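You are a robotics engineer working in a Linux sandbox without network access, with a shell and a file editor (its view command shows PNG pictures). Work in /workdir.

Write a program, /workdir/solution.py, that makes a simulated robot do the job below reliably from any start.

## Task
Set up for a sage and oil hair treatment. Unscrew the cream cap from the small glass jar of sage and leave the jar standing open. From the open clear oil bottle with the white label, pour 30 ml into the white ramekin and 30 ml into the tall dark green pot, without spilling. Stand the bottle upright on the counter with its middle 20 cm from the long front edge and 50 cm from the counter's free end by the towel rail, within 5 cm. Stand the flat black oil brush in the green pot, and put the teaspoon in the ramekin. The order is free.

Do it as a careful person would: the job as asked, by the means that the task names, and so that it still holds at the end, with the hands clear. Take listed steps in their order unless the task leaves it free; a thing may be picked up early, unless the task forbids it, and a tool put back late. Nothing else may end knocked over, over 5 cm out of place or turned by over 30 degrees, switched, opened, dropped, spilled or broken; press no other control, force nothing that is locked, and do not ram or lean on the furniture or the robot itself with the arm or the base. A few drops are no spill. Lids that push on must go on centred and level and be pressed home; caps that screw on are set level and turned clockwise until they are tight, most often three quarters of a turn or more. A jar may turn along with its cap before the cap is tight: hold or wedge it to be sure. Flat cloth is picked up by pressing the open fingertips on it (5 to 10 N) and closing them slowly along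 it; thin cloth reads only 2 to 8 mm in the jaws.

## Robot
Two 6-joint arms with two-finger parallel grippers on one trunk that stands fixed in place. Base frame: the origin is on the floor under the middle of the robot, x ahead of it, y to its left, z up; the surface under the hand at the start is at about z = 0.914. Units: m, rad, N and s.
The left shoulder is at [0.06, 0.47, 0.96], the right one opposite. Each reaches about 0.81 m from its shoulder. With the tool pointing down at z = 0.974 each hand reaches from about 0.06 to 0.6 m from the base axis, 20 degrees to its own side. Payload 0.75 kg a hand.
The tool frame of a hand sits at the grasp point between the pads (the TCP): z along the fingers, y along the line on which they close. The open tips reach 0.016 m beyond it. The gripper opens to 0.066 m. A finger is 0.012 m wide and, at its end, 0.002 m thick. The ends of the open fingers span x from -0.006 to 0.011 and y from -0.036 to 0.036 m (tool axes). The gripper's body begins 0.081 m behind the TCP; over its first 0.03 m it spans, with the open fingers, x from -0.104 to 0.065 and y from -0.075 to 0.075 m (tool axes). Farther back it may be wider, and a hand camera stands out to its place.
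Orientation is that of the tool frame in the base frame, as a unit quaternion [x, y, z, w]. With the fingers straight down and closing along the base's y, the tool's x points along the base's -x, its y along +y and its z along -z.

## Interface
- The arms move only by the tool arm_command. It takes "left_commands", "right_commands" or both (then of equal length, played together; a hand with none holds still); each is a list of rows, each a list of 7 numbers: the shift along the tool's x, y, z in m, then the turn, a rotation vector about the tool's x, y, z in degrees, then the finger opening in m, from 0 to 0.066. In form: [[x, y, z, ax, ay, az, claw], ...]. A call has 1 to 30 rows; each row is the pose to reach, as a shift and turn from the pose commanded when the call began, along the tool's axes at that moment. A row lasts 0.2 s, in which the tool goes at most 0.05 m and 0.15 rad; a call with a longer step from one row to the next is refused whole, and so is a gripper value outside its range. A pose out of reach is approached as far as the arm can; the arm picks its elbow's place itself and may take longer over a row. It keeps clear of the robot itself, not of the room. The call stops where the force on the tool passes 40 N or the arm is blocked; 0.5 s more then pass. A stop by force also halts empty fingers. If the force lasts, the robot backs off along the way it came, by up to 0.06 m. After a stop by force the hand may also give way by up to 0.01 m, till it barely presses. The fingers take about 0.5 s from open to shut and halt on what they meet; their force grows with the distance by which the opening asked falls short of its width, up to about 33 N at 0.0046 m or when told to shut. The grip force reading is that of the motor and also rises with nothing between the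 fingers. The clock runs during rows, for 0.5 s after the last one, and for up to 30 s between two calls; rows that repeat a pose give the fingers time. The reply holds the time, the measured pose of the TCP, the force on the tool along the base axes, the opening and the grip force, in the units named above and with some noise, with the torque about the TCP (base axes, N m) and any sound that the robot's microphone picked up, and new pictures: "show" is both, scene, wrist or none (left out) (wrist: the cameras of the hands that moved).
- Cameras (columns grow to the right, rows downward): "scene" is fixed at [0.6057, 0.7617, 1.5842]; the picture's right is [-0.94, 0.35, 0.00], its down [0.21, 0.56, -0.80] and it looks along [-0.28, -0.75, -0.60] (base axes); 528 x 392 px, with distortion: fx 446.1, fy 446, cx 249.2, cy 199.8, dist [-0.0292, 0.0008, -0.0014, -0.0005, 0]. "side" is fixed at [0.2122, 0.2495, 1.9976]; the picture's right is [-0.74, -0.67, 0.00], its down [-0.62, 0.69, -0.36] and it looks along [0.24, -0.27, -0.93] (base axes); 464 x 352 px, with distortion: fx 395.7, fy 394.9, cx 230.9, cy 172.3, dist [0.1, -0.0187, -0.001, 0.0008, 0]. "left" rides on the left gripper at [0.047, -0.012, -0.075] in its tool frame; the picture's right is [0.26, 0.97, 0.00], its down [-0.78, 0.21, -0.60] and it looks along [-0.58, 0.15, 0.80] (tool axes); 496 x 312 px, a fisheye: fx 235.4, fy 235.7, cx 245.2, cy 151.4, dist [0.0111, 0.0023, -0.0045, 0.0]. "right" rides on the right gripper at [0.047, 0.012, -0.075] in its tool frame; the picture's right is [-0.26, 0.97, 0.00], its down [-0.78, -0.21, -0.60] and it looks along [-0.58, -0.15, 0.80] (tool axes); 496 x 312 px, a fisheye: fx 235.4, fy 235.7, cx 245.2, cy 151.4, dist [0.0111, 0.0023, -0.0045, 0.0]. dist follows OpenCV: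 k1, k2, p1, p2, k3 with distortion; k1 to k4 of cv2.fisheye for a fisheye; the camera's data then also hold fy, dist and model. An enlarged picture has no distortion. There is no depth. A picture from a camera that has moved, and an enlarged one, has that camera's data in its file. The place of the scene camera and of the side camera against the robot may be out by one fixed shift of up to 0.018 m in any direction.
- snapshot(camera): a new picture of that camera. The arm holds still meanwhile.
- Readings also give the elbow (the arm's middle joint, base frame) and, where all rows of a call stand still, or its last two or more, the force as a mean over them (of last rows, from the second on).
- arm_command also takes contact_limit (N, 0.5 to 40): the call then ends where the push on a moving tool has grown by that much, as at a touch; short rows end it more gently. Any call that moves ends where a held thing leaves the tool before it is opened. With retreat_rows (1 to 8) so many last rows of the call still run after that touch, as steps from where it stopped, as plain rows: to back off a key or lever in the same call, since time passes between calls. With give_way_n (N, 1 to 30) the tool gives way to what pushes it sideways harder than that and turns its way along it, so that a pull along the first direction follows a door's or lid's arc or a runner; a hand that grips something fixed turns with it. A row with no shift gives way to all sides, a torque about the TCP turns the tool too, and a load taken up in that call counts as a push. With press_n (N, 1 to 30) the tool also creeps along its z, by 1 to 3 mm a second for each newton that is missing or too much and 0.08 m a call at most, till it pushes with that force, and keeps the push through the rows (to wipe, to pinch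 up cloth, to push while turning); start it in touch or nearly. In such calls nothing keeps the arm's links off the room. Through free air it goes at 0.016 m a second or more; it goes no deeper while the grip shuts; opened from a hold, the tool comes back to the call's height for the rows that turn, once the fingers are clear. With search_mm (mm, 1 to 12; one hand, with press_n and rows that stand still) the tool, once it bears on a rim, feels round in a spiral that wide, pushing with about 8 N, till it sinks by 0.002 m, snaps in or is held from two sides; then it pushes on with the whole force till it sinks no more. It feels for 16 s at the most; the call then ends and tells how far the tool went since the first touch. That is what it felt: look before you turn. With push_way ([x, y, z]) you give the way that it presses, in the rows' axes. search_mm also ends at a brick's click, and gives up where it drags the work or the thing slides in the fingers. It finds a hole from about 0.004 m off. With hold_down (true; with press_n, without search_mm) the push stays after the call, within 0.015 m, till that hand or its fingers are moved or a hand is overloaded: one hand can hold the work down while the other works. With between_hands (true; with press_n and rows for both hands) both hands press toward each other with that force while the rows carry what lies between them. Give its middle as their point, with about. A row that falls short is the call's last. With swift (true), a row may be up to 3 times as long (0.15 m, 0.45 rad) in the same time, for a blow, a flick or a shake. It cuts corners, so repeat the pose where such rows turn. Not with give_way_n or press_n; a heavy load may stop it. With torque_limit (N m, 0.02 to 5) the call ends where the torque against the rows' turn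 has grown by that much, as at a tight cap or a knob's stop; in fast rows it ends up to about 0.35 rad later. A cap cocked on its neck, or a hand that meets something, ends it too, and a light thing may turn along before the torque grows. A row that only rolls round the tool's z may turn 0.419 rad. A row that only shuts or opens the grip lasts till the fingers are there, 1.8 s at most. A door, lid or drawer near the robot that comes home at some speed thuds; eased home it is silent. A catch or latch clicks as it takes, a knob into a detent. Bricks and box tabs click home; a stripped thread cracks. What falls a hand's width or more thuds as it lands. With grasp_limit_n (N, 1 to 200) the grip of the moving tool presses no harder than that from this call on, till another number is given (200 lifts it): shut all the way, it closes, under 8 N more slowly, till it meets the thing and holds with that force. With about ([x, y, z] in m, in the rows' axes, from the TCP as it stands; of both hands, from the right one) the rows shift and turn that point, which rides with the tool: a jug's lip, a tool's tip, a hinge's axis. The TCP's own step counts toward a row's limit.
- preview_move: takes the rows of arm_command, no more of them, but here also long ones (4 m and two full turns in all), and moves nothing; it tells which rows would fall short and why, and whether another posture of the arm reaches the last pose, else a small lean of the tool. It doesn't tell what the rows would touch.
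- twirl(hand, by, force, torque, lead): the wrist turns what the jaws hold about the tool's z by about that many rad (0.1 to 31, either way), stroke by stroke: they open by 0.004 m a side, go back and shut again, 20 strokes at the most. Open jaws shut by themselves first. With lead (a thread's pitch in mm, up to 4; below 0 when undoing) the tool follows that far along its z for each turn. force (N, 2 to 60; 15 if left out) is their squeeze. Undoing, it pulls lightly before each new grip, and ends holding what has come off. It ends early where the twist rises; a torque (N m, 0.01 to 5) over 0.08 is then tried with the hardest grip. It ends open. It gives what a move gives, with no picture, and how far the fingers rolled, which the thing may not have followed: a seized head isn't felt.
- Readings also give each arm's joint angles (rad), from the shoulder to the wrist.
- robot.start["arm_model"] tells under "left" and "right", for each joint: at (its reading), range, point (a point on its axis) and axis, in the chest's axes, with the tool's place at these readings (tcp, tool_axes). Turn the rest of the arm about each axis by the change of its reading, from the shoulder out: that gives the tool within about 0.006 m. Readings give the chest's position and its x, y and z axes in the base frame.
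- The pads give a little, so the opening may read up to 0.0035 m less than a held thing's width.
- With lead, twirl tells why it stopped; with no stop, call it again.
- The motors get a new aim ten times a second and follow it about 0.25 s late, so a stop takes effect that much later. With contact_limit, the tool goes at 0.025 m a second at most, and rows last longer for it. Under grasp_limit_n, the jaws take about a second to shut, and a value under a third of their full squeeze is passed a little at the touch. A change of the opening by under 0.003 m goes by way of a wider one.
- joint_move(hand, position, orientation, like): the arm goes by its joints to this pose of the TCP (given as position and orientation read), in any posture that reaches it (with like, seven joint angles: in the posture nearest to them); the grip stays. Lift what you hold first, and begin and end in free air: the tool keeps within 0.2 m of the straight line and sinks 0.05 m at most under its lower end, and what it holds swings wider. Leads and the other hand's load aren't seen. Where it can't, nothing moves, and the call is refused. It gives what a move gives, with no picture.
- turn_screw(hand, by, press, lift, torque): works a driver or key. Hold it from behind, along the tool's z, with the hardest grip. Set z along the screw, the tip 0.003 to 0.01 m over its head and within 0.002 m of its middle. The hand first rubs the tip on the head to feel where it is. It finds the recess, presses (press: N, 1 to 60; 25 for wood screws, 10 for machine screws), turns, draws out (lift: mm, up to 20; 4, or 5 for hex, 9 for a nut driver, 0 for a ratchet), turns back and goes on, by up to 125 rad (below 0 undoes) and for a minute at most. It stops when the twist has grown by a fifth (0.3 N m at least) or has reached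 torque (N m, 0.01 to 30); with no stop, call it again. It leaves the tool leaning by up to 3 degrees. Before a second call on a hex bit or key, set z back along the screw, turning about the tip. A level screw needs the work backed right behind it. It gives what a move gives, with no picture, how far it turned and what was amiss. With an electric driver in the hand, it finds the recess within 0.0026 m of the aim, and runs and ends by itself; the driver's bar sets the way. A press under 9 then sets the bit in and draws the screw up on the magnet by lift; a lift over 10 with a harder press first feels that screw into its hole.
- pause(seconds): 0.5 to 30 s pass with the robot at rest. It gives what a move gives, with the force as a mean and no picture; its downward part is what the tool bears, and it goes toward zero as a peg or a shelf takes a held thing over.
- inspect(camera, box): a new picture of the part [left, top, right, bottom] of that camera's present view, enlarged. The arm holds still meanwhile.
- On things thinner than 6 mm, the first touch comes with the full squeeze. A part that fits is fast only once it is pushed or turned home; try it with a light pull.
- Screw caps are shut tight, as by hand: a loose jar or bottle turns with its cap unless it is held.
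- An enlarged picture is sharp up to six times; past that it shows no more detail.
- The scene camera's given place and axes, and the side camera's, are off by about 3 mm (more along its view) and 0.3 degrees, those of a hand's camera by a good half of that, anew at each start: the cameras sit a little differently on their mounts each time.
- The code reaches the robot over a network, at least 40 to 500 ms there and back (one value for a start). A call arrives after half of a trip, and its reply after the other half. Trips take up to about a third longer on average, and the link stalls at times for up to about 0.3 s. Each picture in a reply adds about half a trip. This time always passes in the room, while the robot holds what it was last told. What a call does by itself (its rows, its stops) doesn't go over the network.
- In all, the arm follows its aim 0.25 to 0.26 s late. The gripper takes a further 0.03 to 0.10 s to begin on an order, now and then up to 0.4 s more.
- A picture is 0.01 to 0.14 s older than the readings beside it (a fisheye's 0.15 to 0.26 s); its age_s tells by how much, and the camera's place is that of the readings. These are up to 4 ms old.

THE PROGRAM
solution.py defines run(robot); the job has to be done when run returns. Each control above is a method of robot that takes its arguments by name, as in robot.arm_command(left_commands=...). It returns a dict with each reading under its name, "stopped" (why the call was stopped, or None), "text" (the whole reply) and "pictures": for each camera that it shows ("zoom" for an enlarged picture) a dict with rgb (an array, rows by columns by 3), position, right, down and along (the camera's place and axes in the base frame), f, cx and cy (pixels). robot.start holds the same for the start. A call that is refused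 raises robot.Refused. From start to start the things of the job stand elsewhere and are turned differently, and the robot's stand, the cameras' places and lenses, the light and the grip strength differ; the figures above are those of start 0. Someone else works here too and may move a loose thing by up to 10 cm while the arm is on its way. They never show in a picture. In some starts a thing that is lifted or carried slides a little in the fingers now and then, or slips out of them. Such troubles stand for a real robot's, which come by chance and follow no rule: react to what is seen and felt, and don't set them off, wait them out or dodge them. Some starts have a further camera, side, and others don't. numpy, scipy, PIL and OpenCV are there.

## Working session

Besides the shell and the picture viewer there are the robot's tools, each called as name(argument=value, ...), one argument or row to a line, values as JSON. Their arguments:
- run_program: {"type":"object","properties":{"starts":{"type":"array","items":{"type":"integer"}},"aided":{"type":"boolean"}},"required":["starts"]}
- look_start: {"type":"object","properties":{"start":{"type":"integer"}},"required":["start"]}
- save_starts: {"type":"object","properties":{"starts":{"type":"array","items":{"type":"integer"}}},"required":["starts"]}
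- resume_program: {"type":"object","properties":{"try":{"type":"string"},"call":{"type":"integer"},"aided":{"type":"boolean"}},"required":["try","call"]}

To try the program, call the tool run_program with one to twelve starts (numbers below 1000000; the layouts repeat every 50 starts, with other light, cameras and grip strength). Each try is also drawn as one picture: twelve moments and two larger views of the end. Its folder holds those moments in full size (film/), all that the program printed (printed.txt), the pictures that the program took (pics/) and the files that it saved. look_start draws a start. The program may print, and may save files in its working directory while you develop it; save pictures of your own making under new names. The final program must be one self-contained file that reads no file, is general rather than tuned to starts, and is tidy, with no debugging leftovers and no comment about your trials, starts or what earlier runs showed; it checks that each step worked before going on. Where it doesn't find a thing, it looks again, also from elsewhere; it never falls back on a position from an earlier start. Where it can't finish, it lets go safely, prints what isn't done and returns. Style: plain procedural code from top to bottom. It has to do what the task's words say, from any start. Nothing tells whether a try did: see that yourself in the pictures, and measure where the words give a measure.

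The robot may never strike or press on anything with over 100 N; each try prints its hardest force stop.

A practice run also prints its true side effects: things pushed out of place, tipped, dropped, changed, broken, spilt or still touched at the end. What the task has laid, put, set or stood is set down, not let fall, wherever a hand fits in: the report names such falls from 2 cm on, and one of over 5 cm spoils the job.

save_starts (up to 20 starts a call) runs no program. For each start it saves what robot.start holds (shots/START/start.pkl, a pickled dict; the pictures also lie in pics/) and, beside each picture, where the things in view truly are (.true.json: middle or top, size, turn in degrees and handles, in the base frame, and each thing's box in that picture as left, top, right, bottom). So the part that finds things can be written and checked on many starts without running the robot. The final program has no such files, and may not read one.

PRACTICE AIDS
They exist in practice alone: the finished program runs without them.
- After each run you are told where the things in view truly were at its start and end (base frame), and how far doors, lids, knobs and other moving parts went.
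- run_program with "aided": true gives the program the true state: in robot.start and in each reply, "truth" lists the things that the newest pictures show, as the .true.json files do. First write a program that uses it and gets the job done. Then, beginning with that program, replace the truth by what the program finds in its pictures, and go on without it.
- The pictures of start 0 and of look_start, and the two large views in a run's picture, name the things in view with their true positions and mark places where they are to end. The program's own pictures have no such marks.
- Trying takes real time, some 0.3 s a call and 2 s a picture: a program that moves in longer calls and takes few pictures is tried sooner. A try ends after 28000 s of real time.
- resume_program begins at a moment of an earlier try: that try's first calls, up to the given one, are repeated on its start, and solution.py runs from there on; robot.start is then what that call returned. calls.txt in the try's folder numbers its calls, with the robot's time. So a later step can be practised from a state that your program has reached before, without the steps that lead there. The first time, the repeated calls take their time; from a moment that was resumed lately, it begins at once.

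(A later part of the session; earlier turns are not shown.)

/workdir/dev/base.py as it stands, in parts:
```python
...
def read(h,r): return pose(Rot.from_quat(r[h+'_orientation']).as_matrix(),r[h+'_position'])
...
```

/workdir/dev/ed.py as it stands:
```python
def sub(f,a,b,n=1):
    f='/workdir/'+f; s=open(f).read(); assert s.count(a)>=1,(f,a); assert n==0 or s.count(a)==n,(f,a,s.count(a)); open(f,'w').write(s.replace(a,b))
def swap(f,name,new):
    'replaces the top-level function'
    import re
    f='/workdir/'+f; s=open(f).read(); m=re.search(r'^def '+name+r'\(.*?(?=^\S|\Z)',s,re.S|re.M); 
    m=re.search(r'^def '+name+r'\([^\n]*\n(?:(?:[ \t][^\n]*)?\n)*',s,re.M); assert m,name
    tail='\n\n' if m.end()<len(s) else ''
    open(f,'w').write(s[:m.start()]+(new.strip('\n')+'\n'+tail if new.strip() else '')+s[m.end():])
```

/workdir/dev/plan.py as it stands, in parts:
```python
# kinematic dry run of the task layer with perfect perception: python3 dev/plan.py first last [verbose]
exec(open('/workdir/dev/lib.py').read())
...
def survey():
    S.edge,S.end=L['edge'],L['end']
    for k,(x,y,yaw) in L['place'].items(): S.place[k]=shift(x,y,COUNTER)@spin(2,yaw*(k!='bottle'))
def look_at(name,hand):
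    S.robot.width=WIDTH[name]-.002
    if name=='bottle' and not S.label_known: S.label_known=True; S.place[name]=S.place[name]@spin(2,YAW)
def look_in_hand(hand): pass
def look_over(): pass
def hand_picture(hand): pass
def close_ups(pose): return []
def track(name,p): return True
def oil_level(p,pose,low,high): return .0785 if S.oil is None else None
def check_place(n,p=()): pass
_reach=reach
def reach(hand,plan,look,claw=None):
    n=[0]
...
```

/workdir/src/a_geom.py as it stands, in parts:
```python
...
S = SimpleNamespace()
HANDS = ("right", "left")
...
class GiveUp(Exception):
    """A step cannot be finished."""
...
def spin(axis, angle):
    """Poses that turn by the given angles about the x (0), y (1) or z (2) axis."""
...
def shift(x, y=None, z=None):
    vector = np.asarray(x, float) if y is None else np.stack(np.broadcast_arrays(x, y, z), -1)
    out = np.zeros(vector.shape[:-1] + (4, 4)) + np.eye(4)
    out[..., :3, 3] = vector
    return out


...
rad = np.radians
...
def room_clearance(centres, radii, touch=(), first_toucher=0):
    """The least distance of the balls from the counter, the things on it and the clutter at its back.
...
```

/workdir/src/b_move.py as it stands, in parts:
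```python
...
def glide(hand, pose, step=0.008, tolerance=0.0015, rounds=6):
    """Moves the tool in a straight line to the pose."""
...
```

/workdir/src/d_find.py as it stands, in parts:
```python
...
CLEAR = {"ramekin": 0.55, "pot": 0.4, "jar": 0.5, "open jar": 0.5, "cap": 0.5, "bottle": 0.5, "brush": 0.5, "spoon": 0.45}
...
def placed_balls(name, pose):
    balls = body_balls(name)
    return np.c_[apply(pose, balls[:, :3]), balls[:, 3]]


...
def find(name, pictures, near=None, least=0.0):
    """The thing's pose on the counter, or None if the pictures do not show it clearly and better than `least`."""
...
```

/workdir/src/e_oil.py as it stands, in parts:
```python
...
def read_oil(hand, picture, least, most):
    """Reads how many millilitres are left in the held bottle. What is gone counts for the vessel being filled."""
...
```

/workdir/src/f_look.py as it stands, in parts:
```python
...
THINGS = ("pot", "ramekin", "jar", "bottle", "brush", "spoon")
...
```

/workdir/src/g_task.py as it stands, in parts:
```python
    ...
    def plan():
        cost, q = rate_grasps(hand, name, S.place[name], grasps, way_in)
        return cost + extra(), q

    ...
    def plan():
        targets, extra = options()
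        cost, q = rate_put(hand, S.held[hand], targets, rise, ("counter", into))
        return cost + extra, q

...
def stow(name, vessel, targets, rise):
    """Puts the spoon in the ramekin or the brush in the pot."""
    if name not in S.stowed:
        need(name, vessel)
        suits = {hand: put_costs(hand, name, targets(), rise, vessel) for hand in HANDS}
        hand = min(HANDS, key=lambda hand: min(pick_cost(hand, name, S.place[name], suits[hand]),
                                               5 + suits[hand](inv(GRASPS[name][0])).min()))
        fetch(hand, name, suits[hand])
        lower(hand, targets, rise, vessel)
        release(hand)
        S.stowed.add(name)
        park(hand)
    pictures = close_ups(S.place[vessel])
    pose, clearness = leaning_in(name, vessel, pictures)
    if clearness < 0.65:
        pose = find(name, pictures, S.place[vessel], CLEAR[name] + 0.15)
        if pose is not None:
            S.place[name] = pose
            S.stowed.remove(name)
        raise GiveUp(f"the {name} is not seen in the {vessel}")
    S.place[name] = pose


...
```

```bash
cd /workdir && python3 - <<'E'
exec(open('/workdir/dev/ed.py').read())
sub('src/g_task.py','''    if clearness < 0.65:
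        pose = find(name, pictures, S.place[vessel], CLEAR[name] + 0.15)
        if pose is not None:
            S.place[name] = pose
            S.stowed.remove(name)
        raise GiveUp(f"the {name} is not seen in the {vessel}")
''','''    fallen = find(name, pictures, S.place[vessel], CLEAR[name] + 0.15) if clearness < 0.85 else None
    if fallen is not None:
        S.place[name] = fallen
        S.stowed.remove(name)
    if fallen is not None or clearness < 0.55:
        raise GiveUp(f"the {name} is not seen in the {vessel}")
''')
sub('dev/plan.py','''@spin(2,yaw*(k!='bottle'))
''','''@spin(2,yaw*(k!='bottle'))
    if n>=50:
        rng=np.random.default_rng(n+1000); S.edge+=rng.normal(-.005,.004); S.end+=rng.normal(-.004,.002); d=np.r_[rng.normal(0,.004,2),0]
        for k in S.place: S.place[k]=shift(d+np.r_[rng.normal(0,.002,2),0])@S.place[k]
        for h in HANDS: S.error[h]=np.r_[rng.normal(0,1,6)*rad([.5,.5,.3,1.5,1.5,2]),rng.normal(0,.002,3)]
    if n>=100:
        k=THINGS[rng.integers(6)]; old=S.place.pop(k)
        for _ in range(200):
            a,r=rng.uniform(0,6.28),rng.uniform(.03,.1); new=shift(r*np.cos(a),r*np.sin(a),0)@old; b=placed_balls(k,new)
            if room_clearance(b[:,:3],b[:,3],('counter',))>.008 and (b[:,0]-b[:,3]).min()>S.edge and (b[:,1]+b[:,3]).max()<S.end and (b[:,0]+b[:,3]).max()<S.edge+.3: break
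        else: new=old
        S.place[k]=new; EV.append(f'[{k} {((new-old)[:2,3]*1000).round()}]')
''')
sub('dev/plan.py','''def oil_level(p,pose,low,high): return .0785 if S.oil is None else None
''','''def read_oil(hand,p,least,most):
    left=120 if S.oil is None else (least+most)/2 if S.filling else S.oil
    if S.filling: S.poured[S.filling]+=S.oil-left
    S.oil,S.filling=left,None
def touch_down(hand,pose): glide(hand,pose)
def leaning_in(name,v,p): return S.place[name],1
''')
E
(export OMP_NUM_THREADS=1 OPENBLAS_NUM_THREADS=1; python3 dev/plan.py 50 74 > v/o1.txt 2>&1 & python3 dev/plan.py 75 99 > v/o2.txt 2>&1; wait) & sleep 560; cat v/o1.txt v/o2.txt | cut -c1-330
```

```text
50 308s 41c Rg_bottle:11.8 Rset_aside:1.9 Rg_bottle:0.8 Rpour:1.6 Rpour:1.2 Rstand_bot:0.8 Rg_spoon:0.5 Rstow:0.0 Rg_jar:0.0 Rtake_cap_:1.1 Lg_jar:1.3 Rg_jar:0.0 Rset_aside:0.2 Rg_open ja:0.1 Rreturn_ja:0.0 Lg_brush:0.1 Lstow:0.0 All done. 
51 306s 42c Rg_bottle:11.8 Rset_aside:2.1 Rg_bottle:0.8 Rpour:1.6 Rpour:1.2 Rstand_bot:0.8 Rg_spoon:0.6 Rstow:0.4 Rg_jar:0.0 Rtake_cap_:1.0 Lg_jar:1.2 Rg_jar:0.0 Rset_aside:0.2 Rg_open ja:0.1 Rreturn_ja:0.0 Lg_brush:0.7 Lstow:0.0 All done. 
52 298s 38c Rg_bottle:11.8 Rset_aside:1.8 Rg_bottle:0.8 Rpour:1.6 Rpour:1.2 Rstand_bot:1.0 Rg_spoon:2.2 Rstow:0.1 Rg_jar:0.0 Rtake_cap_:1.1 Lg_jar:1.2 Rg_jar:0.0 Rset_aside:0.2 Rg_open ja:0.1 Rreturn_ja:0.0 Lg_brush:0.2 Lstow:0.0 All done. 
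53 342s 26c Rg_bottle:0.8* Rpour:1.6 Rset_aside:2.0 Lg_bottle:0.8 Lpour:1.2 Lset_aside:2.1 Rg_bottle:0.8 Rstand_bot:0.8 Rg_spoon:2.6 Rstow:2.4 Rg_jar:0.0 Rtake_cap_:1.4 Lg_jar:1.4 Rg_jar:0.1 Rset_aside:0.2 Rg_open ja:0.0 Rreturn_ja:0.0 Lg_brush:0.2 Lstow:0.0 All done. 
54 312s 38c Rg_bottle:1.7* Rpour:1.6 Rset_aside:2.1 Lg_bottle:0.8 Lpour:1.2 Lstand_bot:2.0 Rg_spoon:0.6 Rstow:0.0 Rg_jar:0.0 Rtake_cap_:1.0 Lg_jar:1.2 Rg_jar:0.0 Rset_aside:0.2 Rg_open ja:0.1 Rreturn_ja:0.0 Lg_brush:0.2 Lstow:0.0 All done. 
55 341s 36c Rg_bottle:0.8 Rset_aside:7.8 Lg_bottle:0.8 Lset_aside:2.0 Lg_bottle:0.8 Lpour:1.6 Lpour:1.2 Lstand_bot:2.2 Lg_spoon:1.3 Lstow:1.1 Rg_jar:0.0 Rtake_cap_:2.6 Lg_jar:1.5 Rg_jar:0.1 Rset_aside:0.2 Rg_open ja:0.1 Rreturn_ja:0.0 Lg_brush:2.4 Lstow:0.9 All done. 
56 300s 38c Rg_bottle:2.5* Rpour:1.9 Rpour:1.2 Rstand_bot:0.8 Rg_spoon:1.3 Rstow:0.9 Rg_jar:0.0 Rtake_cap_:1.1 Lg_jar:1.3 Rg_jar:0.0 Rset_aside:0.2 Rg_open ja:0.1 Rreturn_ja:0.0 Lg_brush:2.2 Lstow:0.0 All done. 
57 325s 31c Rg_bottle:1.3 Rpour:1.6 Rset_aside:2.0 Lg_bottle:0.8 Lpour:1.2 Lstand_bot:1.3 Lg_spoon:1.2 Lstow:0.5 Rg_jar:0.0 Rtake_cap_:1.2 Lg_jar:1.3 Rg_jar:0.0 Rset_aside:0.2 Rg_open ja:0.0 Rreturn_ja:0.0 Lg_brush:0.8 Lstow:0.0 All done. 
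58 286s 30c Rg_bottle:1.5* Rpour:1.6 Rpour:2.3 Rstand_bot:0.8 Rg_spoon:2.2 Rstow:0.1 Rg_jar:0.0 Rtake_cap_:1.4 Lg_jar:1.5 Rg_jar:0.1 Rset_aside:0.2 Rg_open ja:0.1 Rreturn_ja:0.0 Lg_brush:0.2 Lstow:0.0 All done. 
59 331s 31c Rg_bottle:0.8 Rpour:1.6 Rset_aside:2.0 Lg_bottle:0.8 Lpour:1.2 Lstand_bot:2.9 Lg_spoon:1.8 Lstow:0.4 Rg_jar:0.0 Rtake_cap_:1.1 Lg_jar:1.3 Rg_jar:0.0 Rset_aside:0.2 Rg_open ja:0.1 Rreturn_ja:0.0 Lg_brush:0.2 Lstow:0.0 All done. 
60 289s 29c Lg_bottle:6.0 Lpour:1.9 Lpour:1.2 Lstand_bot:4.7 Rg_spoon:1.5 Rstow:1.3 Rg_jar:0.0 Rtake_cap_:1.2 Lg_jar:1.3 Rg_jar:0.0 Rset_aside:0.2 Rg_open ja:0.1 Rreturn_ja:0.1 Lg_brush:0.2 Lstow:0.0 All done. 
61 287s 27c Rg_bottle:2.0 Rpour:1.5 Rpour:1.5 Rstand_bot:1.3 Rg_spoon:3.0 Rstow:2.3 Rg_jar:0.0 Rtake_cap_:2.1 Lg_jar:1.5 Rg_jar:0.1 Rset_aside:0.2 Rg_open ja:0.0 Rreturn_ja:0.0 Lg_brush:1.4 Lstow:0.8 All done. 
62 297s 36c Rg_bottle:2.4* Rpour:1.6 Rpour:1.2 Rstand_bot:0.8 Rg_spoon:1.0 Rstow:0.6 Rg_jar:0.0 Rtake_cap_:1.1 Lg_jar:1.2 Rg_jar:0.0 Rset_aside:0.2 Rg_open ja:0.1 Rreturn_ja:0.0 Lg_brush:0.2 Lstow:0.0 All done. 
63 344s 38c Rg_bottle:1.1* Rpour:1.9 Rset_aside:2.7 Lg_bottle:0.8 Lpour:1.2 Lset_aside:2.1 Rg_bottle:0.8 Rstand_bot:0.8 Lg_spoon:0.7 Lstow:0.0 Rg_jar:0.0 Rtake_cap_:1.1 Lg_jar:1.3 Rg_jar:0.0 Rset_aside:0.2 Rg_open ja:0.0 Rreturn_ja:0.0 Lg_brush:0.3 Lstow:0.0 All done. 
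64 343s 26c Rg_bottle:0.8 Rset_aside:2.1 Lg_bottle:0.8 Lpour:1.8 Lpour:1.2 Lset_aside:2.0 Rg_bottle:0.8 Rstand_bot:0.8 Rg_spoon:5.2 Rstow:3.2 Rg_jar:0.0 Rtake_cap_:1.4 Lg_jar:1.4 Rg_jar:0.0 Rset_aside:0.2 Rg_open ja:0.1 Rreturn_ja:0.0 Lg_brush:1.5 Lstow:0.0 All done. 
65 310s 38c Lg_bottle:2.9 Lpour:2.3 Lpour:1.2 Lset_aside:2.1 Rg_bottle:0.8 Rstand_bot:0.8 Rg_spoon:1.5 Rstow:1.4 Rg_jar:0.0 Rtake_cap_:1.1 Lg_jar:1.2 Rg_jar:0.0 Rset_aside:0.2 Rg_open ja:1.2 Rreturn_ja:1.1 Lg_brush:0.3 Lstow:0.0 All done. 
75 285s 27c Rg_bottle:2.3* Rpour:1.8 Rpour:2.4 Rstand_bot:0.8 Lg_spoon:3.3 Lstow:2.0 Rg_jar:0.0 Rtake_cap_:1.2 Lg_jar:1.3 Rg_jar:0.0 Rset_aside:0.2 Rg_open ja:0.0 Rreturn_ja:0.0 Lg_brush:0.2 Lstow:0.0 All done. 
76 293s 34c Rg_bottle:5.5* Rpour:1.6 Rpour:1.4 Rstand_bot:0.8 Rg_spoon:0.8 Rstow:0.0 Rg_jar:0.0 Rtake_cap_:1.5 Lg_jar:1.4 Rg_jar:0.2 Rset_aside:0.3 Rg_open ja:0.0 Rreturn_ja:0.0 Lg_brush:3.9 Lstow:0.9 All done. 
77 349s 35c Rg_bottle:11.8 Rset_aside:1.7 Rg_bottle:0.8 Rpour:1.6 Rset_aside:2.0 Lg_bottle:0.8 Lpour:1.2 Lstand_bot:4.7 Lg_spoon:2.6 Lstow:2.3 Rg_jar:0.0 Rtake_cap_:1.1 Lg_jar:1.3 Rg_jar:0.0 Rset_aside:0.2 Rg_open ja:0.1 Rreturn_ja:0.0 Lg_brush:0.2 Lstow:0.0 All done. 
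78 346s 38c Rg_bottle:0.8* Rpour:1.6 Rset_aside:2.0 Lg_bottle:0.8 Lpour:1.2 Lset_aside:2.1 Rg_bottle:0.8 Rstand_bot:0.8 Rg_spoon:1.2 Rstow:1.0 Rg_jar:0.0 Rtake_cap_:1.0 Lg_jar:1.2 Rg_jar:0.0 Rset_aside:0.2 Rg_open ja:0.1 Rreturn_ja:0.0 Lg_brush:0.1 Lstow:0.0 All done. 
79 315s 29c Rg_bottle:11.8 Rset_aside:1.8 Rg_bottle:0.8 Rpour:3.6 Rpour:1.2 Rstand_bot:0.8 Rg_spoon:5.6 Rstow:2.3 Rg_jar:0.0 Rtake_cap_:1.5 Lg_jar:1.4 Rg_jar:0.2 Rset_aside:0.2 Rg_open ja:0.0 Rreturn_ja:0.0 Lg_brush:0.2 Lstow:0.0 All done. 
80 330s 42c Rg_bottle:1.0* Rpour:1.6 Rset_aside:2.1 Lg_bottle:0.8 Lpour:1.2 Lstand_bot:2.5 Lg_spoon:0.1 Lstow:0.0 Rg_jar:0.0 Rtake_cap_:1.1 Lg_jar:1.3 Rg_jar:0.0 Rset_aside:0.2 Rg_open ja:0.0 Rreturn_ja:0.0 Lg_brush:0.2 Lstow:0.0 All done. 
81 288s 21c Lg_bottle:1.7 Lpour:1.8 Lpour:1.2 Lstand_bot:1.9 Lg_spoon:4.8 Lstow:1.1 Rg_jar:0.0 Rtake_cap_:2.6 Lg_jar:1.5 Rg_jar:0.1 Rset_aside:0.2 Rg_open ja:0.1 Rreturn_ja:0.0 Lg_brush:0.2 Lstow:0.0 All done. 
82 340s 34c Rg_bottle:10.0* Rpour:1.7 Rset_aside:3.3 Lg_bottle:0.8 Lpour:1.2 Lset_aside:3.2 Rg_bottle:1.5 Rstand_bot:1.7 Rg_spoon:0.5 Rstow:0.3 Rg_jar:0.0 Rtake_cap_:2.0 Lg_jar:1.5 Rg_jar:0.0 Rset_aside:0.2 Rg_open ja:0.0 Rreturn_ja:0.0 Lg_brush:2.6 Lstow:0.0 All done. 
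83 292s 33c Rg_spoon:1.9 Rstow:1.5 Rg_jar:0.0 Rtake_cap_:1.4 Lg_jar:1.4 Rg_jar:0.1 Rset_aside:0.2 Rg_open ja:0.0 Rreturn_ja:0.0 Lg_brush:0.9 Lstow:0.0 Rg_bottle:0.8 Rpour:1.6 Rpour:2.6 Rstand_bot:1.6 While trying to pour 30 ml into the ramekin: the right hand has no room or reach. While trying to pour 30 ml into the pot: the rig
84 337s 33c Rg_bottle:11.8 Rset_aside:1.9 Rg_bottle:0.8 Rpour:1.6 Rset_aside:3.8 Lg_bottle:0.8 Lpour:1.2 Lstand_bot:3.2 Lg_spoon:1.7 Lstow:1.2 Rg_jar:0.0 Rtake_cap_:1.3 Lg_jar:1.4 Rg_jar:0.0 Rset_aside:0.2 Rg_open ja:0.0 Rreturn_ja:0.0 Lg_brush:0.2 Lstow:0.0 All done. 
85 304s 31c Rg_bottle:11.8 Rset_aside:2.0 Rg_bottle:0.9 Rpour:1.6 Rpour:1.2 Rstand_bot:0.8 Rg_spoon:0.6 Rstow:0.0 Rg_jar:0.0 Rtake_cap_:1.4 Lg_jar:1.5 Rg_jar:0.1 Rset_aside:0.2 Rg_open ja:0.1 Rreturn_ja:0.0 Lg_brush:0.5 Lstow:0.0 All done. 
86 283s 30c Rg_bottle:9.7* Rpour:1.6 Rpour:1.4 Rstand_bot:2.8 Rg_spoon:2.5 Rstow:1.3 Rg_jar:0.0 Rtake_cap_:1.1 Lg_jar:1.3 Rg_jar:0.0 Rset_aside:0.5 Rg_open ja:0.0 Rreturn_ja:0.0 Lg_brush:0.3 Lstow:0.0 All done. 
87 294s 41c Rg_bottle:0.9 Rpour:1.6 Rpour:1.2 Rstand_bot:0.8 Lg_spoon:0.7 Lstow:0.4 Rg_jar:0.0 Rtake_cap_:1.1 Lg_jar:1.3 Rg_jar:0.0 Rset_aside:0.2 Rg_open ja:0.0 Rreturn_ja:0.0 Lg_brush:0.6 Lstow:0.0 All done. 
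88 294s 40c Rg_bottle:5.5* Rpour:1.6 Rpour:1.2 Rstand_bot:0.8 Rg_spoon:0.6 Rstow:0.3 Rg_jar:0.0 Rtake_cap_:1.0 Lg_jar:1.2 Rg_jar:0.0 Rset_aside:0.2 Rg_open ja:0.1 Rreturn_ja:0.0 Lg_brush:0.5 Lstow:0.0 All done. 
89 354s 28c Rg_bottle:0.8 Rset_aside:2.1 Lg_bottle:0.8 Lpour:1.8 Lpour:1.2 Lset_aside:2.0 Rg_bottle:0.8 Rstand_bot:0.8 Rg_spoon:7.3 Rstow:5.3 Rg_jar:0.0 Rtake_cap_:1.3 Lg_jar:1.4 Rg_jar:0.0 Rset_aside:0.2 Rg_open ja:0.1 Rreturn_ja:0.0 Lg_brush:0.2 Lstow:0.0 All done. 
90 281s 31c Rg_bottle:0.8 Rpour:1.6 Rpour:1.2 Rstand_bot:0.8 Rg_spoon:1.6 Rstow:1.4 Rg_jar:0.0 Rtake_cap_:1.1 Lg_jar:1.3 Rg_jar:0.0 Rset_aside:0.2 Rg_open ja:0.1 Rreturn_ja:0.0 Lg_brush:2.7 Lstow:0.0 All done. 
```

```bash
cd /workdir && ps aux | grep -E 'plan.py' | grep -v grep; wc -l src/*.py; echo; cat v/o1.txt | grep -v 'All done\. $' | cut -c1-250 | head -30; echo ---; cat v/o2.txt | grep -v 'All done\. $' | cut -c1-250 | head -30; wc -l v/o1.txt v/o2.txt
```

```text
  297 src/a_geom.py
  157 src/b_move.py
  236 src/c_see.py
  327 src/d_find.py
  167 src/e_oil.py
  193 src/f_look.py
  523 src/g_task.py
 1900 total

---
   22 v/o1.txt
   22 v/o2.txt
   44 total
```

```bash
cd /workdir && cat src/g_task.py
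```

```text
# ---------------------------------------------------------------- picking up and putting down

OPENING = {"bottle": OPEN, "jar": OPEN, "open jar": OPEN, "cap": OPEN, "brush": 0.034, "spoon": 0.03}
BACK_OFF = shift(0, 0, np.array([-0.07, -0.035, 0.0]))
CIRCLE = np.arange(24) * np.pi / 12


def handle_grasps(places):
    """Tool poses, in a flat thing's frame, with the fingertips on the counter at these places along its handle."""
    x, yaw, lean = combos(places, [0, np.pi], rad(np.arange(-48, 49, 12)))
    poses = shift(x, 0, 0.006 * np.abs(np.sin(lean)) - 0.001) @ aim(yaw, np.pi / 2 + lean) @ shift(0, 0, -0.016)
    return poses, 40 * np.abs(x - places[0]) + 0.3 * yaw + 2.5 * lean ** 2


# For each thing: tool poses in its frame, and their costs.
GRASPS = {
    "bottle": (shift(0, 0, 0.05) @ aim(np.arange(36) * np.pi / 18, rad(22)) @ shift(0, 0, 0.006), 0),
    "jar": (shift(0, 0, 0.093) @ aim(*combos(CIRCLE, rad([80, 65, 50]))), 0),
    "open jar": (shift(0, 0, 0.078) @ aim(*combos(CIRCLE, rad([80, 65, 50]))), 0),
    "spoon": handle_grasps((-0.04, -0.054, -0.02, 0.005)),
    "brush": handle_grasps((-0.04, -0.065, -0.088, -0.005, 0.03)),
}


def reach(hand, plan, look, claw=None):
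    """Goes to the start of the plan's cheapest option and looks, until what it sees leaves that option the best."""
    look_over()
    for looks in range(6):
        cost, q = plan()
        miss = np.nan_to_num(inv(tool_pose(hand)) @ tool_pose(hand, q[:, 0]) - np.eye(4), nan=1)
        here = (norm(miss[:, :3, 3], axis=1) < 0.018) & (norm(miss[:, :3, :3], axis=(1, 2)) < 0.2) & (looks > 0)
        best = (cost - 1.5 * here).argmin()
        if np.isinf(cost[best]):
            raise GiveUp(f"the {hand} hand has no room or reach")
        if here[best]:
            return best, q[best]
        travel(hand, q[best, 0], claw)
        look()
    raise GiveUp("the things keep moving")


def rate_grasps(hand, name, poses, grasps, way_in=BACK_OFF):
    """The cost of each grasp (last axis) of the thing at each of the poses, and the postures."""
    tools = poses[..., None, :, :] @ grasps
    cost, q = rate(hand, tools.reshape(-1, 1, 4, 4) @ way_in, OPENING[name], None, (name, "counter"))
    return cost.reshape(tools.shape[:-2]), q


def grasp(hand, name, grasps, extra=lambda: 0, way_in=BACK_OFF):
    """Shuts the fingers on the thing with the best of the grasps. Gives the thing's pose in the tool frame."""
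    def plan():
        cost, q = rate_grasps(hand, name, S.place[name], grasps, way_in)
        return cost + extra(), q

    best, _ = reach(hand, plan, lambda: look_at(name, hand), OPENING[name])
    target = S.place[name] @ grasps[best]
    glide(hand, target @ way_in[0], tolerance=0.005)
    glide(hand, target @ shift(0, 0, -0.018 if name in FLAT else -0.04))
    look_at(name, hand)
    moved = (S.place[name] @ grasps[best] - target)[:3, 3]
    if norm(moved) > 0.012:
        raise GiveUp(f"the {name} has been moved")
    target = shift(moved) @ target
    if name in FLAT:
        touch_down(hand, target)
    else:
        glide(hand, target @ shift(0, 0, -0.03), rounds=2)
        glide(hand, target, step=0.004, tolerance=0.003, rounds=1)
    short = (inv(tool_pose(hand)) @ target)[:3, 3] * [1, 0, 1]
    if not 0.5 * WIDTH[name] < fingers(hand, 0) < WIDTH[name] + 0.006:
        raise GiveUp(f"the fingers missed the {name}")
    return shift(short) @ inv(target) @ S.place[name]


def pick(hand, name, suits=lambda grips: 0):
    """Picks the thing up and lifts it a little. suits gives the cost of going on with each pose in the tool frame."""
    grasps, awkward = GRASPS[name]
    S.held[hand] = (name, grasp(hand, name, grasps, lambda: awkward + suits(inv(grasps))))
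    S.origin.setdefault(name, S.place.pop(name))
    glide(hand, shift(0, 0, 0.03) @ tool_pose(hand), step=0.005, tolerance=0.005)
    look_in_hand(hand)


def pick_cost(hand, name, poses, suits=lambda grips: 0):
    grasps, awkward = GRASPS[name]
    extra = awkward + suits(inv(grasps)) + np.zeros(len(grasps))
    usable = extra < 20
    return (rate_grasps(hand, name, poses, grasps[usable])[0] + extra[usable]).min(-1, initial=np.inf)


def rate_put(hand, load, targets, rise=0.03, touch=("counter",)):
    """The cost of lowering the load to each target from above and of drawing the open hand back."""
    tools = (targets @ inv(load[1]))[:, None]
    cost, q = rate_postures(hand, shift(0, 0, np.array([rise, rise / 2, 0])) @ tools, WIDTH[load[0]], load, touch)
    usable = np.isfinite(cost).any(0)
    cost[:, usable] += rate_postures(hand, tools[usable] @ BACK_OFF[::-1], OPENING[load[0]], None, touch)[0]
    return cheaper(cost / 2, q)


def lower(hand, options, rise=0.03, into=None):
    """Lowers the load onto the best of the targets that options() gives with their costs."""
    def plan():
        targets, extra = options()
        cost, q = rate_put(hand, S.held[hand], targets, rise, ("counter", into))
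        return cost + extra, q

    def look():
        picture = look_in_hand(hand)
        if into is None:
            look_over()
        else:
            check_place(into, [picture])

    best, _ = reach(hand, plan, look)
    target = options()[0][best] @ inv(S.held[hand][1])
    glide(hand, shift(0, 0, rise) @ target)
    if into is None:
        touch_down(hand, target)
    else:
        glide(hand, shift(0, 0, 0.012) @ target, rounds=3)
        glide(hand, target, step=0.004, rounds=0)


def let_go(hand, claw):
    """Opens the fingers and draws them straight back, as far as the arm allows."""
    fingers(hand, claw)
    for distance in (0.07, 0.05, 0.03):
        pose = tool_pose(hand) @ shift(0, 0, -distance)
        if within_limits(nearest(postures(hand, pose), joints(hand)), rad(1)):
            glide(hand, pose, tolerance=0.01)
            return


def release(hand):
    name, grip = S.held.pop(hand)
    pose = tool_pose(hand) @ grip
    if name in ROUND:
        pose = shift(*pose[:2, 3], COUNTER) @ spin(2, np.arctan2(pose[1, 0], pose[0, 0]))
    S.place[name] = pose
    let_go(hand, OPENING[name])


def standing_on(spots):
    """Poses of a thing on each of the spots, turned every way."""
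    return (shift(spots)[:, None] @ spin(2, CIRCLE)).reshape(-1, 4, 4)


def set_aside(hand, taker=None, suits=lambda grips: 0):
    """Sets the held thing down on a free spot close by; with a taker, so that this hand can pick it up well."""
    name = S.held[hand][0]
    x, y = combos(S.edge + np.arange(0.06, 0.26, 0.03), S.end - np.arange(0.08, 0.9, 0.03))
    spots = np.stack([x, y, np.full(len(x), COUNTER)], -1)
    spots = spots[room_clearance(spots[:, None] + 0.005 * UP, np.zeros(1), ("counter",)) > 0.035]
    if "jar" in S.origin:
        spots = spots[norm(spots - S.origin["jar"][:3, 3], axis=1) > 0.08]
    far = norm(spots - tool_pose(hand)[:3, 3], axis=1)
    for user in {hand, taker or hand}:
        far += 10 * np.maximum(0, norm(spots - SHOULDER[user], axis=1) - (0.55 if name in FLAT else 0.66))
    found, costs = np.zeros((0, 4, 4)), np.zeros(0)
    for batch in np.array_split(np.argsort(far), 5):
        targets, cost = standing_on(spots[batch]), np.repeat(far[batch], len(CIRCLE))
        putting = rate_put(hand, S.held[hand], targets)[0]
        usable = (putting < 8) & (apply(targets, body_balls(name)[:, :3])[..., 0].min(1) > S.edge + 0.02)
        if taker and usable.any():
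            cost[usable] += pick_cost(taker, name, targets[usable], suits)
        found, costs = np.r_[found, targets[usable]], np.r_[costs, cost[usable]]
        if (cost + putting)[usable].min(initial=np.inf) < 3:
            break
    best = np.argsort(costs)[:150]
    if not np.isfinite(costs).any():
        raise GiveUp(f"there is no room to set the {name} down")
    lower(hand, lambda: (found[best], costs[best]))
    release(hand)


def fetch(hand, name, suits=lambda grips: 0):
    """Gets the thing into this hand in a way that suits, if need be by setting it down elsewhere first."""
    for _ in range(6):
        if S.held:
            holder = next(iter(S.held))
            if holder == hand and np.min(suits(S.held[hand][1][None])) < 9:
                return
            set_aside(holder, hand, suits)
            if holder != hand:
                park(holder)
            continue
        need(name)
        cost = {taker: pick_cost(taker, name, S.place[name]) for taker in HANDS}
        if pick_cost(hand, name, S.place[name], suits) < min(cost.values()) + np.min(suits(inv(GRASPS[name][0]))) + 4:
            pick(hand, name, suits)
        else:
            pick(min(HANDS, key=lambda taker: cost[taker] + (taker != hand)), name)
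    raise GiveUp(f"the {name} cannot be taken as needed")


# ---------------------------------------------------------------- the oil

PORTION, SHORTFALL = 30.0, 1.5
SPOUT = np.array([(0, 0, BOTTLE_TOP + 0.008)])


def window_cost(grips):
    """The hand's camera should see both the label's marks and, through the gap in the label, the oil."""
    angle = np.degrees(window_angle(grips))
    return S.label_known * np.interp(angle, [12, 20, 32, 45, 55, 75, 85, 92, 96], [11, 6, 3, 0.6, 0, 0, 1.5, 6, 11])


def roll_for(tool, grip, tilt, side):
    """The roll of the wrist, to this side, that gives the bottle the tilt."""
    up, axis = tool[..., 2, :3], grip[:3, 2]
    along, across = up[..., :2] @ axis[:2], up[..., 1] * axis[0] - up[..., 0] * axis[1]
    swing = np.arccos(np.clip((np.cos(tilt) - up[..., 2] * axis[2]) / np.hypot(along, across), -1, 1))
    return np.arctan2(across, along) + side * swing


def pour_options(hand, name, grip, tilt):
    """Places beside the vessel from which a roll of the wrist alone brings the bottle's mouth over it."""
    turn, side, lift = combos(rad(np.arange(-70, 71, 10)), [-1, 1], [0.0, 0.015, 0.03])
    vessel = S.place[name][:3, 3]
    ahead = inv(grip)[:3, 2]
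    tools = spin(2, heading(hand, vessel) + turn - np.arctan2(ahead[1], ahead[0])) @ inv(grip)
    roll = roll_for(tools, grip, tilt, side)
    tipped = tools @ spin(2, roll) @ grip
    lip = apply(tipped, SPOUT)[:, 0]
    tools = shift(vessel + np.outer(HEIGHT[name] + 0.036 + lift, UP) - lip) @ tools
    runs = tools[:, None] @ shift(0, 0, -0.06 * np.eye(8)[0]) @ spin(2, np.outer(roll, np.r_[0, np.linspace(0, 1.03, 7)]))
    cost, q = rate(hand, runs, WIDTH["bottle"], ("bottle", grip))
    return cost + 100 * lift, q


def pouring_hand(name):
    grip = inv(GRASPS["bottle"][0][0])
    cost = {hand: pour_options(hand, name, grip, rad(90))[0].min() for hand in HANDS}
    return min(HANDS, key=lambda hand: cost[hand] + 3 * (hand != next(iter(S.held), "right")))


def mouth_miss(hand, name, side):
    """How far from the vessel's middle a roll of the wrist would bring the oil down."""
    tool, grip = tool_pose(hand), S.held[hand][1]
    tipped = tool @ spin(2, roll_for(tool, grip, tilt_for(10), side)) @ grip
    return norm((apply(tipped, SPOUT)[0] - S.place[name][:3, 3])[:2])


def tip(hand, amount, side):
    """Rolls the bottle over until about this amount has run out, and back. Gives its tilt and the time it had it."""
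    upright = joints(hand)[5] + roll_for(tool_pose(hand), S.held[hand][1], 0.0, 0)
    for short, speed in ((rad(9), 35), (0, 9)):
        roll_to(hand, joints(hand)[5] + roll_for(tool_pose(hand), S.held[hand][1], tilt_for(amount) - short, side), speed)
    tilt, times = np.arccos((tool_pose(hand) @ S.held[hand][1])[2, 2]), np.arange(0.5, 8, 0.1)
    seconds = times[np.abs(outflow(tilt + S.tilt_error, times) - amount).argmin()]
    call("pause", seconds=float(seconds))
    roll_to(hand, upright)
    return tilt, seconds


def pour_some(hand, name, amount, side):
    """Pours about this amount, reads from the level how much it was and learns from that. Gives the hand's picture."""
    S.filling, before = name, S.oil
    tilt, seconds = tip(hand, amount, side)
    errors = S.tilt_error + rad(np.linspace(-2, 2, 201))
    amounts = outflow(tilt + errors, seconds)
    picture = look_in_hand(hand)
    read_oil(hand, picture, before - amounts[-1] - 2, before - amounts[0] + 2)
    gone = before - S.oil
    S.tilt_error = errors[np.argmin(((amounts - gone) / (0.8 + 0.08 * gone)) ** 2 + ((errors - errors[100]) / rad(0.3)) ** 2)]
    return picture


def pour(name):
    """Pours the portion in ever smaller goes."""
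    def look():
        check_place(name, [look_in_hand(hand)])

    if S.poured[name] > PORTION - SHORTFALL:
        return
    need(name)
    hand = pouring_hand(name)
    fetch(hand, "bottle", window_cost)
    side = None
    for _ in range(14):
        missing = PORTION - S.poured[name]
        if side is None or mouth_miss(hand, name, side) > 0.008:
            tilt = tilt_for(missing) if S.oil else rad(86)
            _, q = reach(hand, lambda: pour_options(hand, name, S.held[hand][1], tilt), look)
            glide(hand, tool_pose(hand, q[1]), tolerance=0.002)
            side, picture = np.sign(q[-1, 5] - q[1, 5]), look_in_hand(hand)
            read_oil(hand, picture, *((S.oil - (35 if S.filling else 6), S.oil + 6) if S.oil else (95, 145)))
        else:
            picture = pour_some(hand, name, missing if missing < 6 else 0.62 * missing, side)
        if S.poured[name] > PORTION - SHORTFALL:
            return
        check_place(name, [picture])
    raise GiveUp("the oil does not run as it should")


def bottle_goal():
    return np.array([S.edge + 0.2, S.end - 0.5, COUNTER])


def near_goal(goal, turns):
    """Poses of a thing at and round its goal, turned by these angles, and their costs."""
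    x, y, turn = combos(np.arange(-2, 3) * 0.0125, np.arange(-2, 3) * 0.0125, turns)
    off = np.hypot(x, y)
    return (shift(x, y, 0) @ goal @ spin(2, turn))[off < 0.03], (off[off < 0.03] / 0.012) ** 2


def stand_bottle():
    targets, cost = near_goal(shift(bottle_goal()), CIRCLE)
    for _ in range(3):
        if "bottle" in S.place:
            check_place("bottle")
            if norm(S.place["bottle"][:3, 3] - bottle_goal()) < 0.037:
                return
        hand = next(iter(S.held), "right")
        if hand == "left" and (rate_put(hand, S.held[hand], targets)[0] + cost).min() > 5:
            hand = "right"
        fetch(hand, "bottle")
        lower(hand, lambda: (targets, cost))
        release(hand)
        park(hand)
    raise GiveUp("the bottle does not stay at its place")


# ---------------------------------------------------------------- the spoon and the brush

def spoon_targets():
    """The bowl on the ramekin's floor near the far wall and the handle just over the rim, with each pose's cost."""
    yaw, roll = combos(np.arange(18) * np.pi / 9, rad([0, -20, 20, -38, 38, -55, 55]))
    bowl = shift(S.place["ramekin"][:3, 3]) @ spin(2, yaw) @ shift(0.008, 0, 0.024)
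    return bowl @ spin(1, rad(30)) @ spin(0, roll) @ shift(-0.046, 0, -0.009), 2.5 * roll ** 2


def brush_targets():
    """The bristles on the pot's floor and the handle leaning toward the rim, with each pose's cost."""
    yaw, lean = combos(np.arange(24) * np.pi / 12, [1, -1])
    foot = shift(S.place["pot"][:3, 3]) @ spin(2, yaw) @ shift(0.007 * lean, 0, 0.012)
    return foot @ spin(1, np.pi / 2 - lean * rad(11)) @ shift(-0.1, 0, -0.004), 0.3 * (lean < 0)


def put_costs(hand, name, targets, rise=0.03, into=None):
    """The function that gives, for poses of the thing in the tool frame, the cost of putting it on the best target."""
    poses, extra = targets
    touch = ("counter", into, name)
    return lambda grips: np.array([(rate_put(hand, (name, grip), poses, rise, touch)[0] + extra).min() for grip in grips])


def stow(name, vessel, targets, rise):
    """Puts the spoon in the ramekin or the brush in the pot."""
    if name not in S.stowed:
        need(name, vessel)
        suits = {hand: put_costs(hand, name, targets(), rise, vessel) for hand in HANDS}
        hand = min(HANDS, key=lambda hand: min(pick_cost(hand, name, S.place[name], suits[hand]),
                                               5 + suits[hand](inv(GRASPS[name][0])).min()))
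        fetch(hand, name, suits[hand])
        lower(hand, targets, rise, vessel)
        release(hand)
        S.stowed.add(name)
        park(hand)
    pictures = close_ups(S.place[vessel])
    pose, clearness = leaning_in(name, vessel, pictures)
    fallen = find(name, pictures, S.place[vessel], CLEAR[name] + 0.15) if clearness < 0.85 else None
    if fallen is not None:
        S.place[name] = fallen
        S.stowed.remove(name)
    if fallen is not None or clearness < 0.55:
        raise GiveUp(f"the {name} is not seen in the {vessel}")
    S.place[name] = pose


# ---------------------------------------------------------------- the jar

JAR_HOLDS = shift(0, 0, 0.04) @ aim(np.arange(72) * np.pi / 36, 0) @ shift(0, 0, 0.004)
CAP_GRASPS = shift(0, 0, 0.101) @ aim(CIRCLE, np.pi / 2)
CAP_WAY_IN = shift(0, 0, np.array([-0.04, 0.0]))


def rate_workplace(poses):
    """The cost of holding the jar level from beyond the counter's edge with the left hand, and of turning its cap."""
    return (rate_grasps("left", "jar", poses, JAR_HOLDS)[0].min(-1)
            + rate_grasps("right", "jar", poses, CAP_GRASPS, CAP_WAY_IN)[0].min(-1))


def unscrew():
    """The right hand turns the cap stroke by stroke and tries to lift it, until it comes and the jar stays."""
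    def lift():
        return tool_pose("right")[2, 3] - tool_pose("left")[2, 3]

    seat, hold = (S.place["jar"] @ CAP_GRASPS[0])[:3, 3], tool_pose("left")
    for _ in range(4):
        fingers("right", OPEN)
        roll_to("right", HIGHEST[5] - rad(7), 40)
        back = -tool_pose("right")[:2, 0]
        glide("right", shift(seat) @ aim(np.arctan2(back[1], back[0]), np.pi / 2), step=0.004, rounds=3)
        if fingers("right", 0) < WIDTH["cap"] - 0.008:
            raise GiveUp("the fingers missed the cap")
        roll_to("right", LOWEST[5] + rad(7), 30)
        before = lift()
        glide("right", shift(0, 0, 0.025) @ tool_pose("right"), step=0.002, rounds=0)
        if lift() - before > 0.016 and S.reply["right_finger_gap"] > WIDTH["cap"] - 0.008:
            glide("left", hold, step=0.003, tolerance=0.003, rounds=1)
            return
    raise GiveUp("the cap does not come off")


def take_cap_off():
    """The right hand stands the jar at the front edge, the left holds it there and the right unscrews the cap."""
    def options():
        x, y = combos(S.edge + np.array([0.036, 0.046]), np.arange(-0.26, 0.12, 0.02))
        spots = np.stack([x, y, np.full(len(x), COUNTER)], -1)
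        return standing_on(spots), np.repeat(rate_workplace(shift(spots)) - 60 * (x - x[0]), len(CIRCLE))

    need("jar")
    if not S.loosened and rate_workplace(S.place["jar"]) > 8:
        pick("right", "jar")
        lower("right", options)
        release("right")
    grasp("left", "jar", JAR_HOLDS)
    grasp("right", "jar", CAP_GRASPS, way_in=CAP_WAY_IN)
    S.loosened = True
    unscrew()
    S.opened = True
    S.held["right"] = ("cap", inv(CAP_GRASPS[0]) @ shift(0, 0, JAR_TOP - CAP_HEIGHT))
    S.place["open jar"] = S.place.pop("jar")
    glide("right", shift(0, 0, 0.015) @ tool_pose("right"), step=0.004, rounds=0)
    let_go("left", OPEN)
    park("left")
    set_aside("right")
    park("right")


def open_jar():
    """Takes the cap off, unless it lies on the counter or the jar is seen without it."""
    if S.opened and "cap" not in S.place:
        need("open jar")
        if refit("jar", close_ups(S.place["open jar"]), S.place["open jar"])[1] > CLEAR["jar"] + 0.2:
            S.opened, S.place["jar"] = False, S.place.pop("open jar")
    if not S.opened:
        take_cap_off()
    if "cap" in S.place:
        check_place("cap")


def return_jar():
    """Stands the open jar where it stood, turned as it was."""
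    if not S.opened:
        raise GiveUp("its cap is still on")
    for _ in range(3):
        need("open jar")
        check_place("open jar")
        if "jar" not in S.origin or norm(S.place["open jar"][:3, 3] - S.origin["jar"][:3, 3]) < 0.035:
            return
        targets = near_goal(S.origin["jar"], rad([0, -10, 10]))
        pick("right", "open jar", put_costs("right", "open jar", targets))
        lower("right", lambda: targets)
        release("right")
        park("right")
    raise GiveUp("the jar does not stay at its place")


# ---------------------------------------------------------------- the job

def need(*names):
    for name in names:
        if name not in S.place:
            search(name)


def recover():
    """Sets down what the hands hold and draws them back."""
    for hand in HANDS[::-1]:
        for _ in range(2):
            try:
                if hand in S.held:
                    set_aside(hand)
                elif tool_pose(hand)[2, 3] < COUNTER + 0.12:
                    let_go(hand, min(OPEN, S.reply[hand + "_finger_gap"] + 0.025))
                park(hand)
                break
            except S.troubles as reason:
                print(f"The {hand} hand cannot be drawn back: {reason}.")


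def attempt(text, step, *arguments, tries=4):
    """Tries a step a few times. Tells whether it worked."""
    for _ in range(tries):
        try:
            step(*arguments)
            return True
        except S.troubles as reason:
            print(f"While trying to {text}: {reason}.")
            recover()
    return False


def run(robot):
    vars(S).update(robot=robot, reply=robot.start, troubles=(GiveUp, robot.Refused, ValueError, LookupError),
                   command={}, pull={}, claw={hand: OPEN for hand in HANDS}, map_placed=False,
                   error={hand: np.zeros(9) for hand in HANDS}, sightings={hand: [] for hand in HANDS},
                   place={}, held={}, lost={}, origin={}, stowed=set(), loosened=False, opened=False,
                   label_known=False, oil=None, filling=None, tilt_error=0.0, poured={"ramekin": 0.0, "pot": 0.0})
    for hand in HANDS:
        restart_command(hand)
        S.pull[hand] *= 0
    if not attempt("survey the counter", survey):
        print("Not done: the whole job.")
        return
    for name in THINGS:
        attempt(f"find the {name}", need, name, tries=1)
    vessels = sorted(S.poured, key=lambda name: S.place[name][1, 3] if name in S.place else 1)
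    steps = [(f"pour 30 ml into the {name}", pour, name) for name in vessels] + [
        ("stand the bottle at its place", stand_bottle),
        ("put the teaspoon in the ramekin", stow, "spoon", "ramekin", spoon_targets, 0.05),
        ("unscrew the jar's cap", open_jar),
        ("put the jar back", return_jar),
        ("stand the brush in the pot", stow, "brush", "pot", brush_targets, 0.105)]
    for step in steps:
        attempt(*step)
    # A step that is done only checks its result, so this round is the final look.
    undone = [step[0] for step in steps if not attempt(*step, tries=2)]
    recover()
    print("Not done: " + "; ".join(undone) + "." if undone else "All done.")
```

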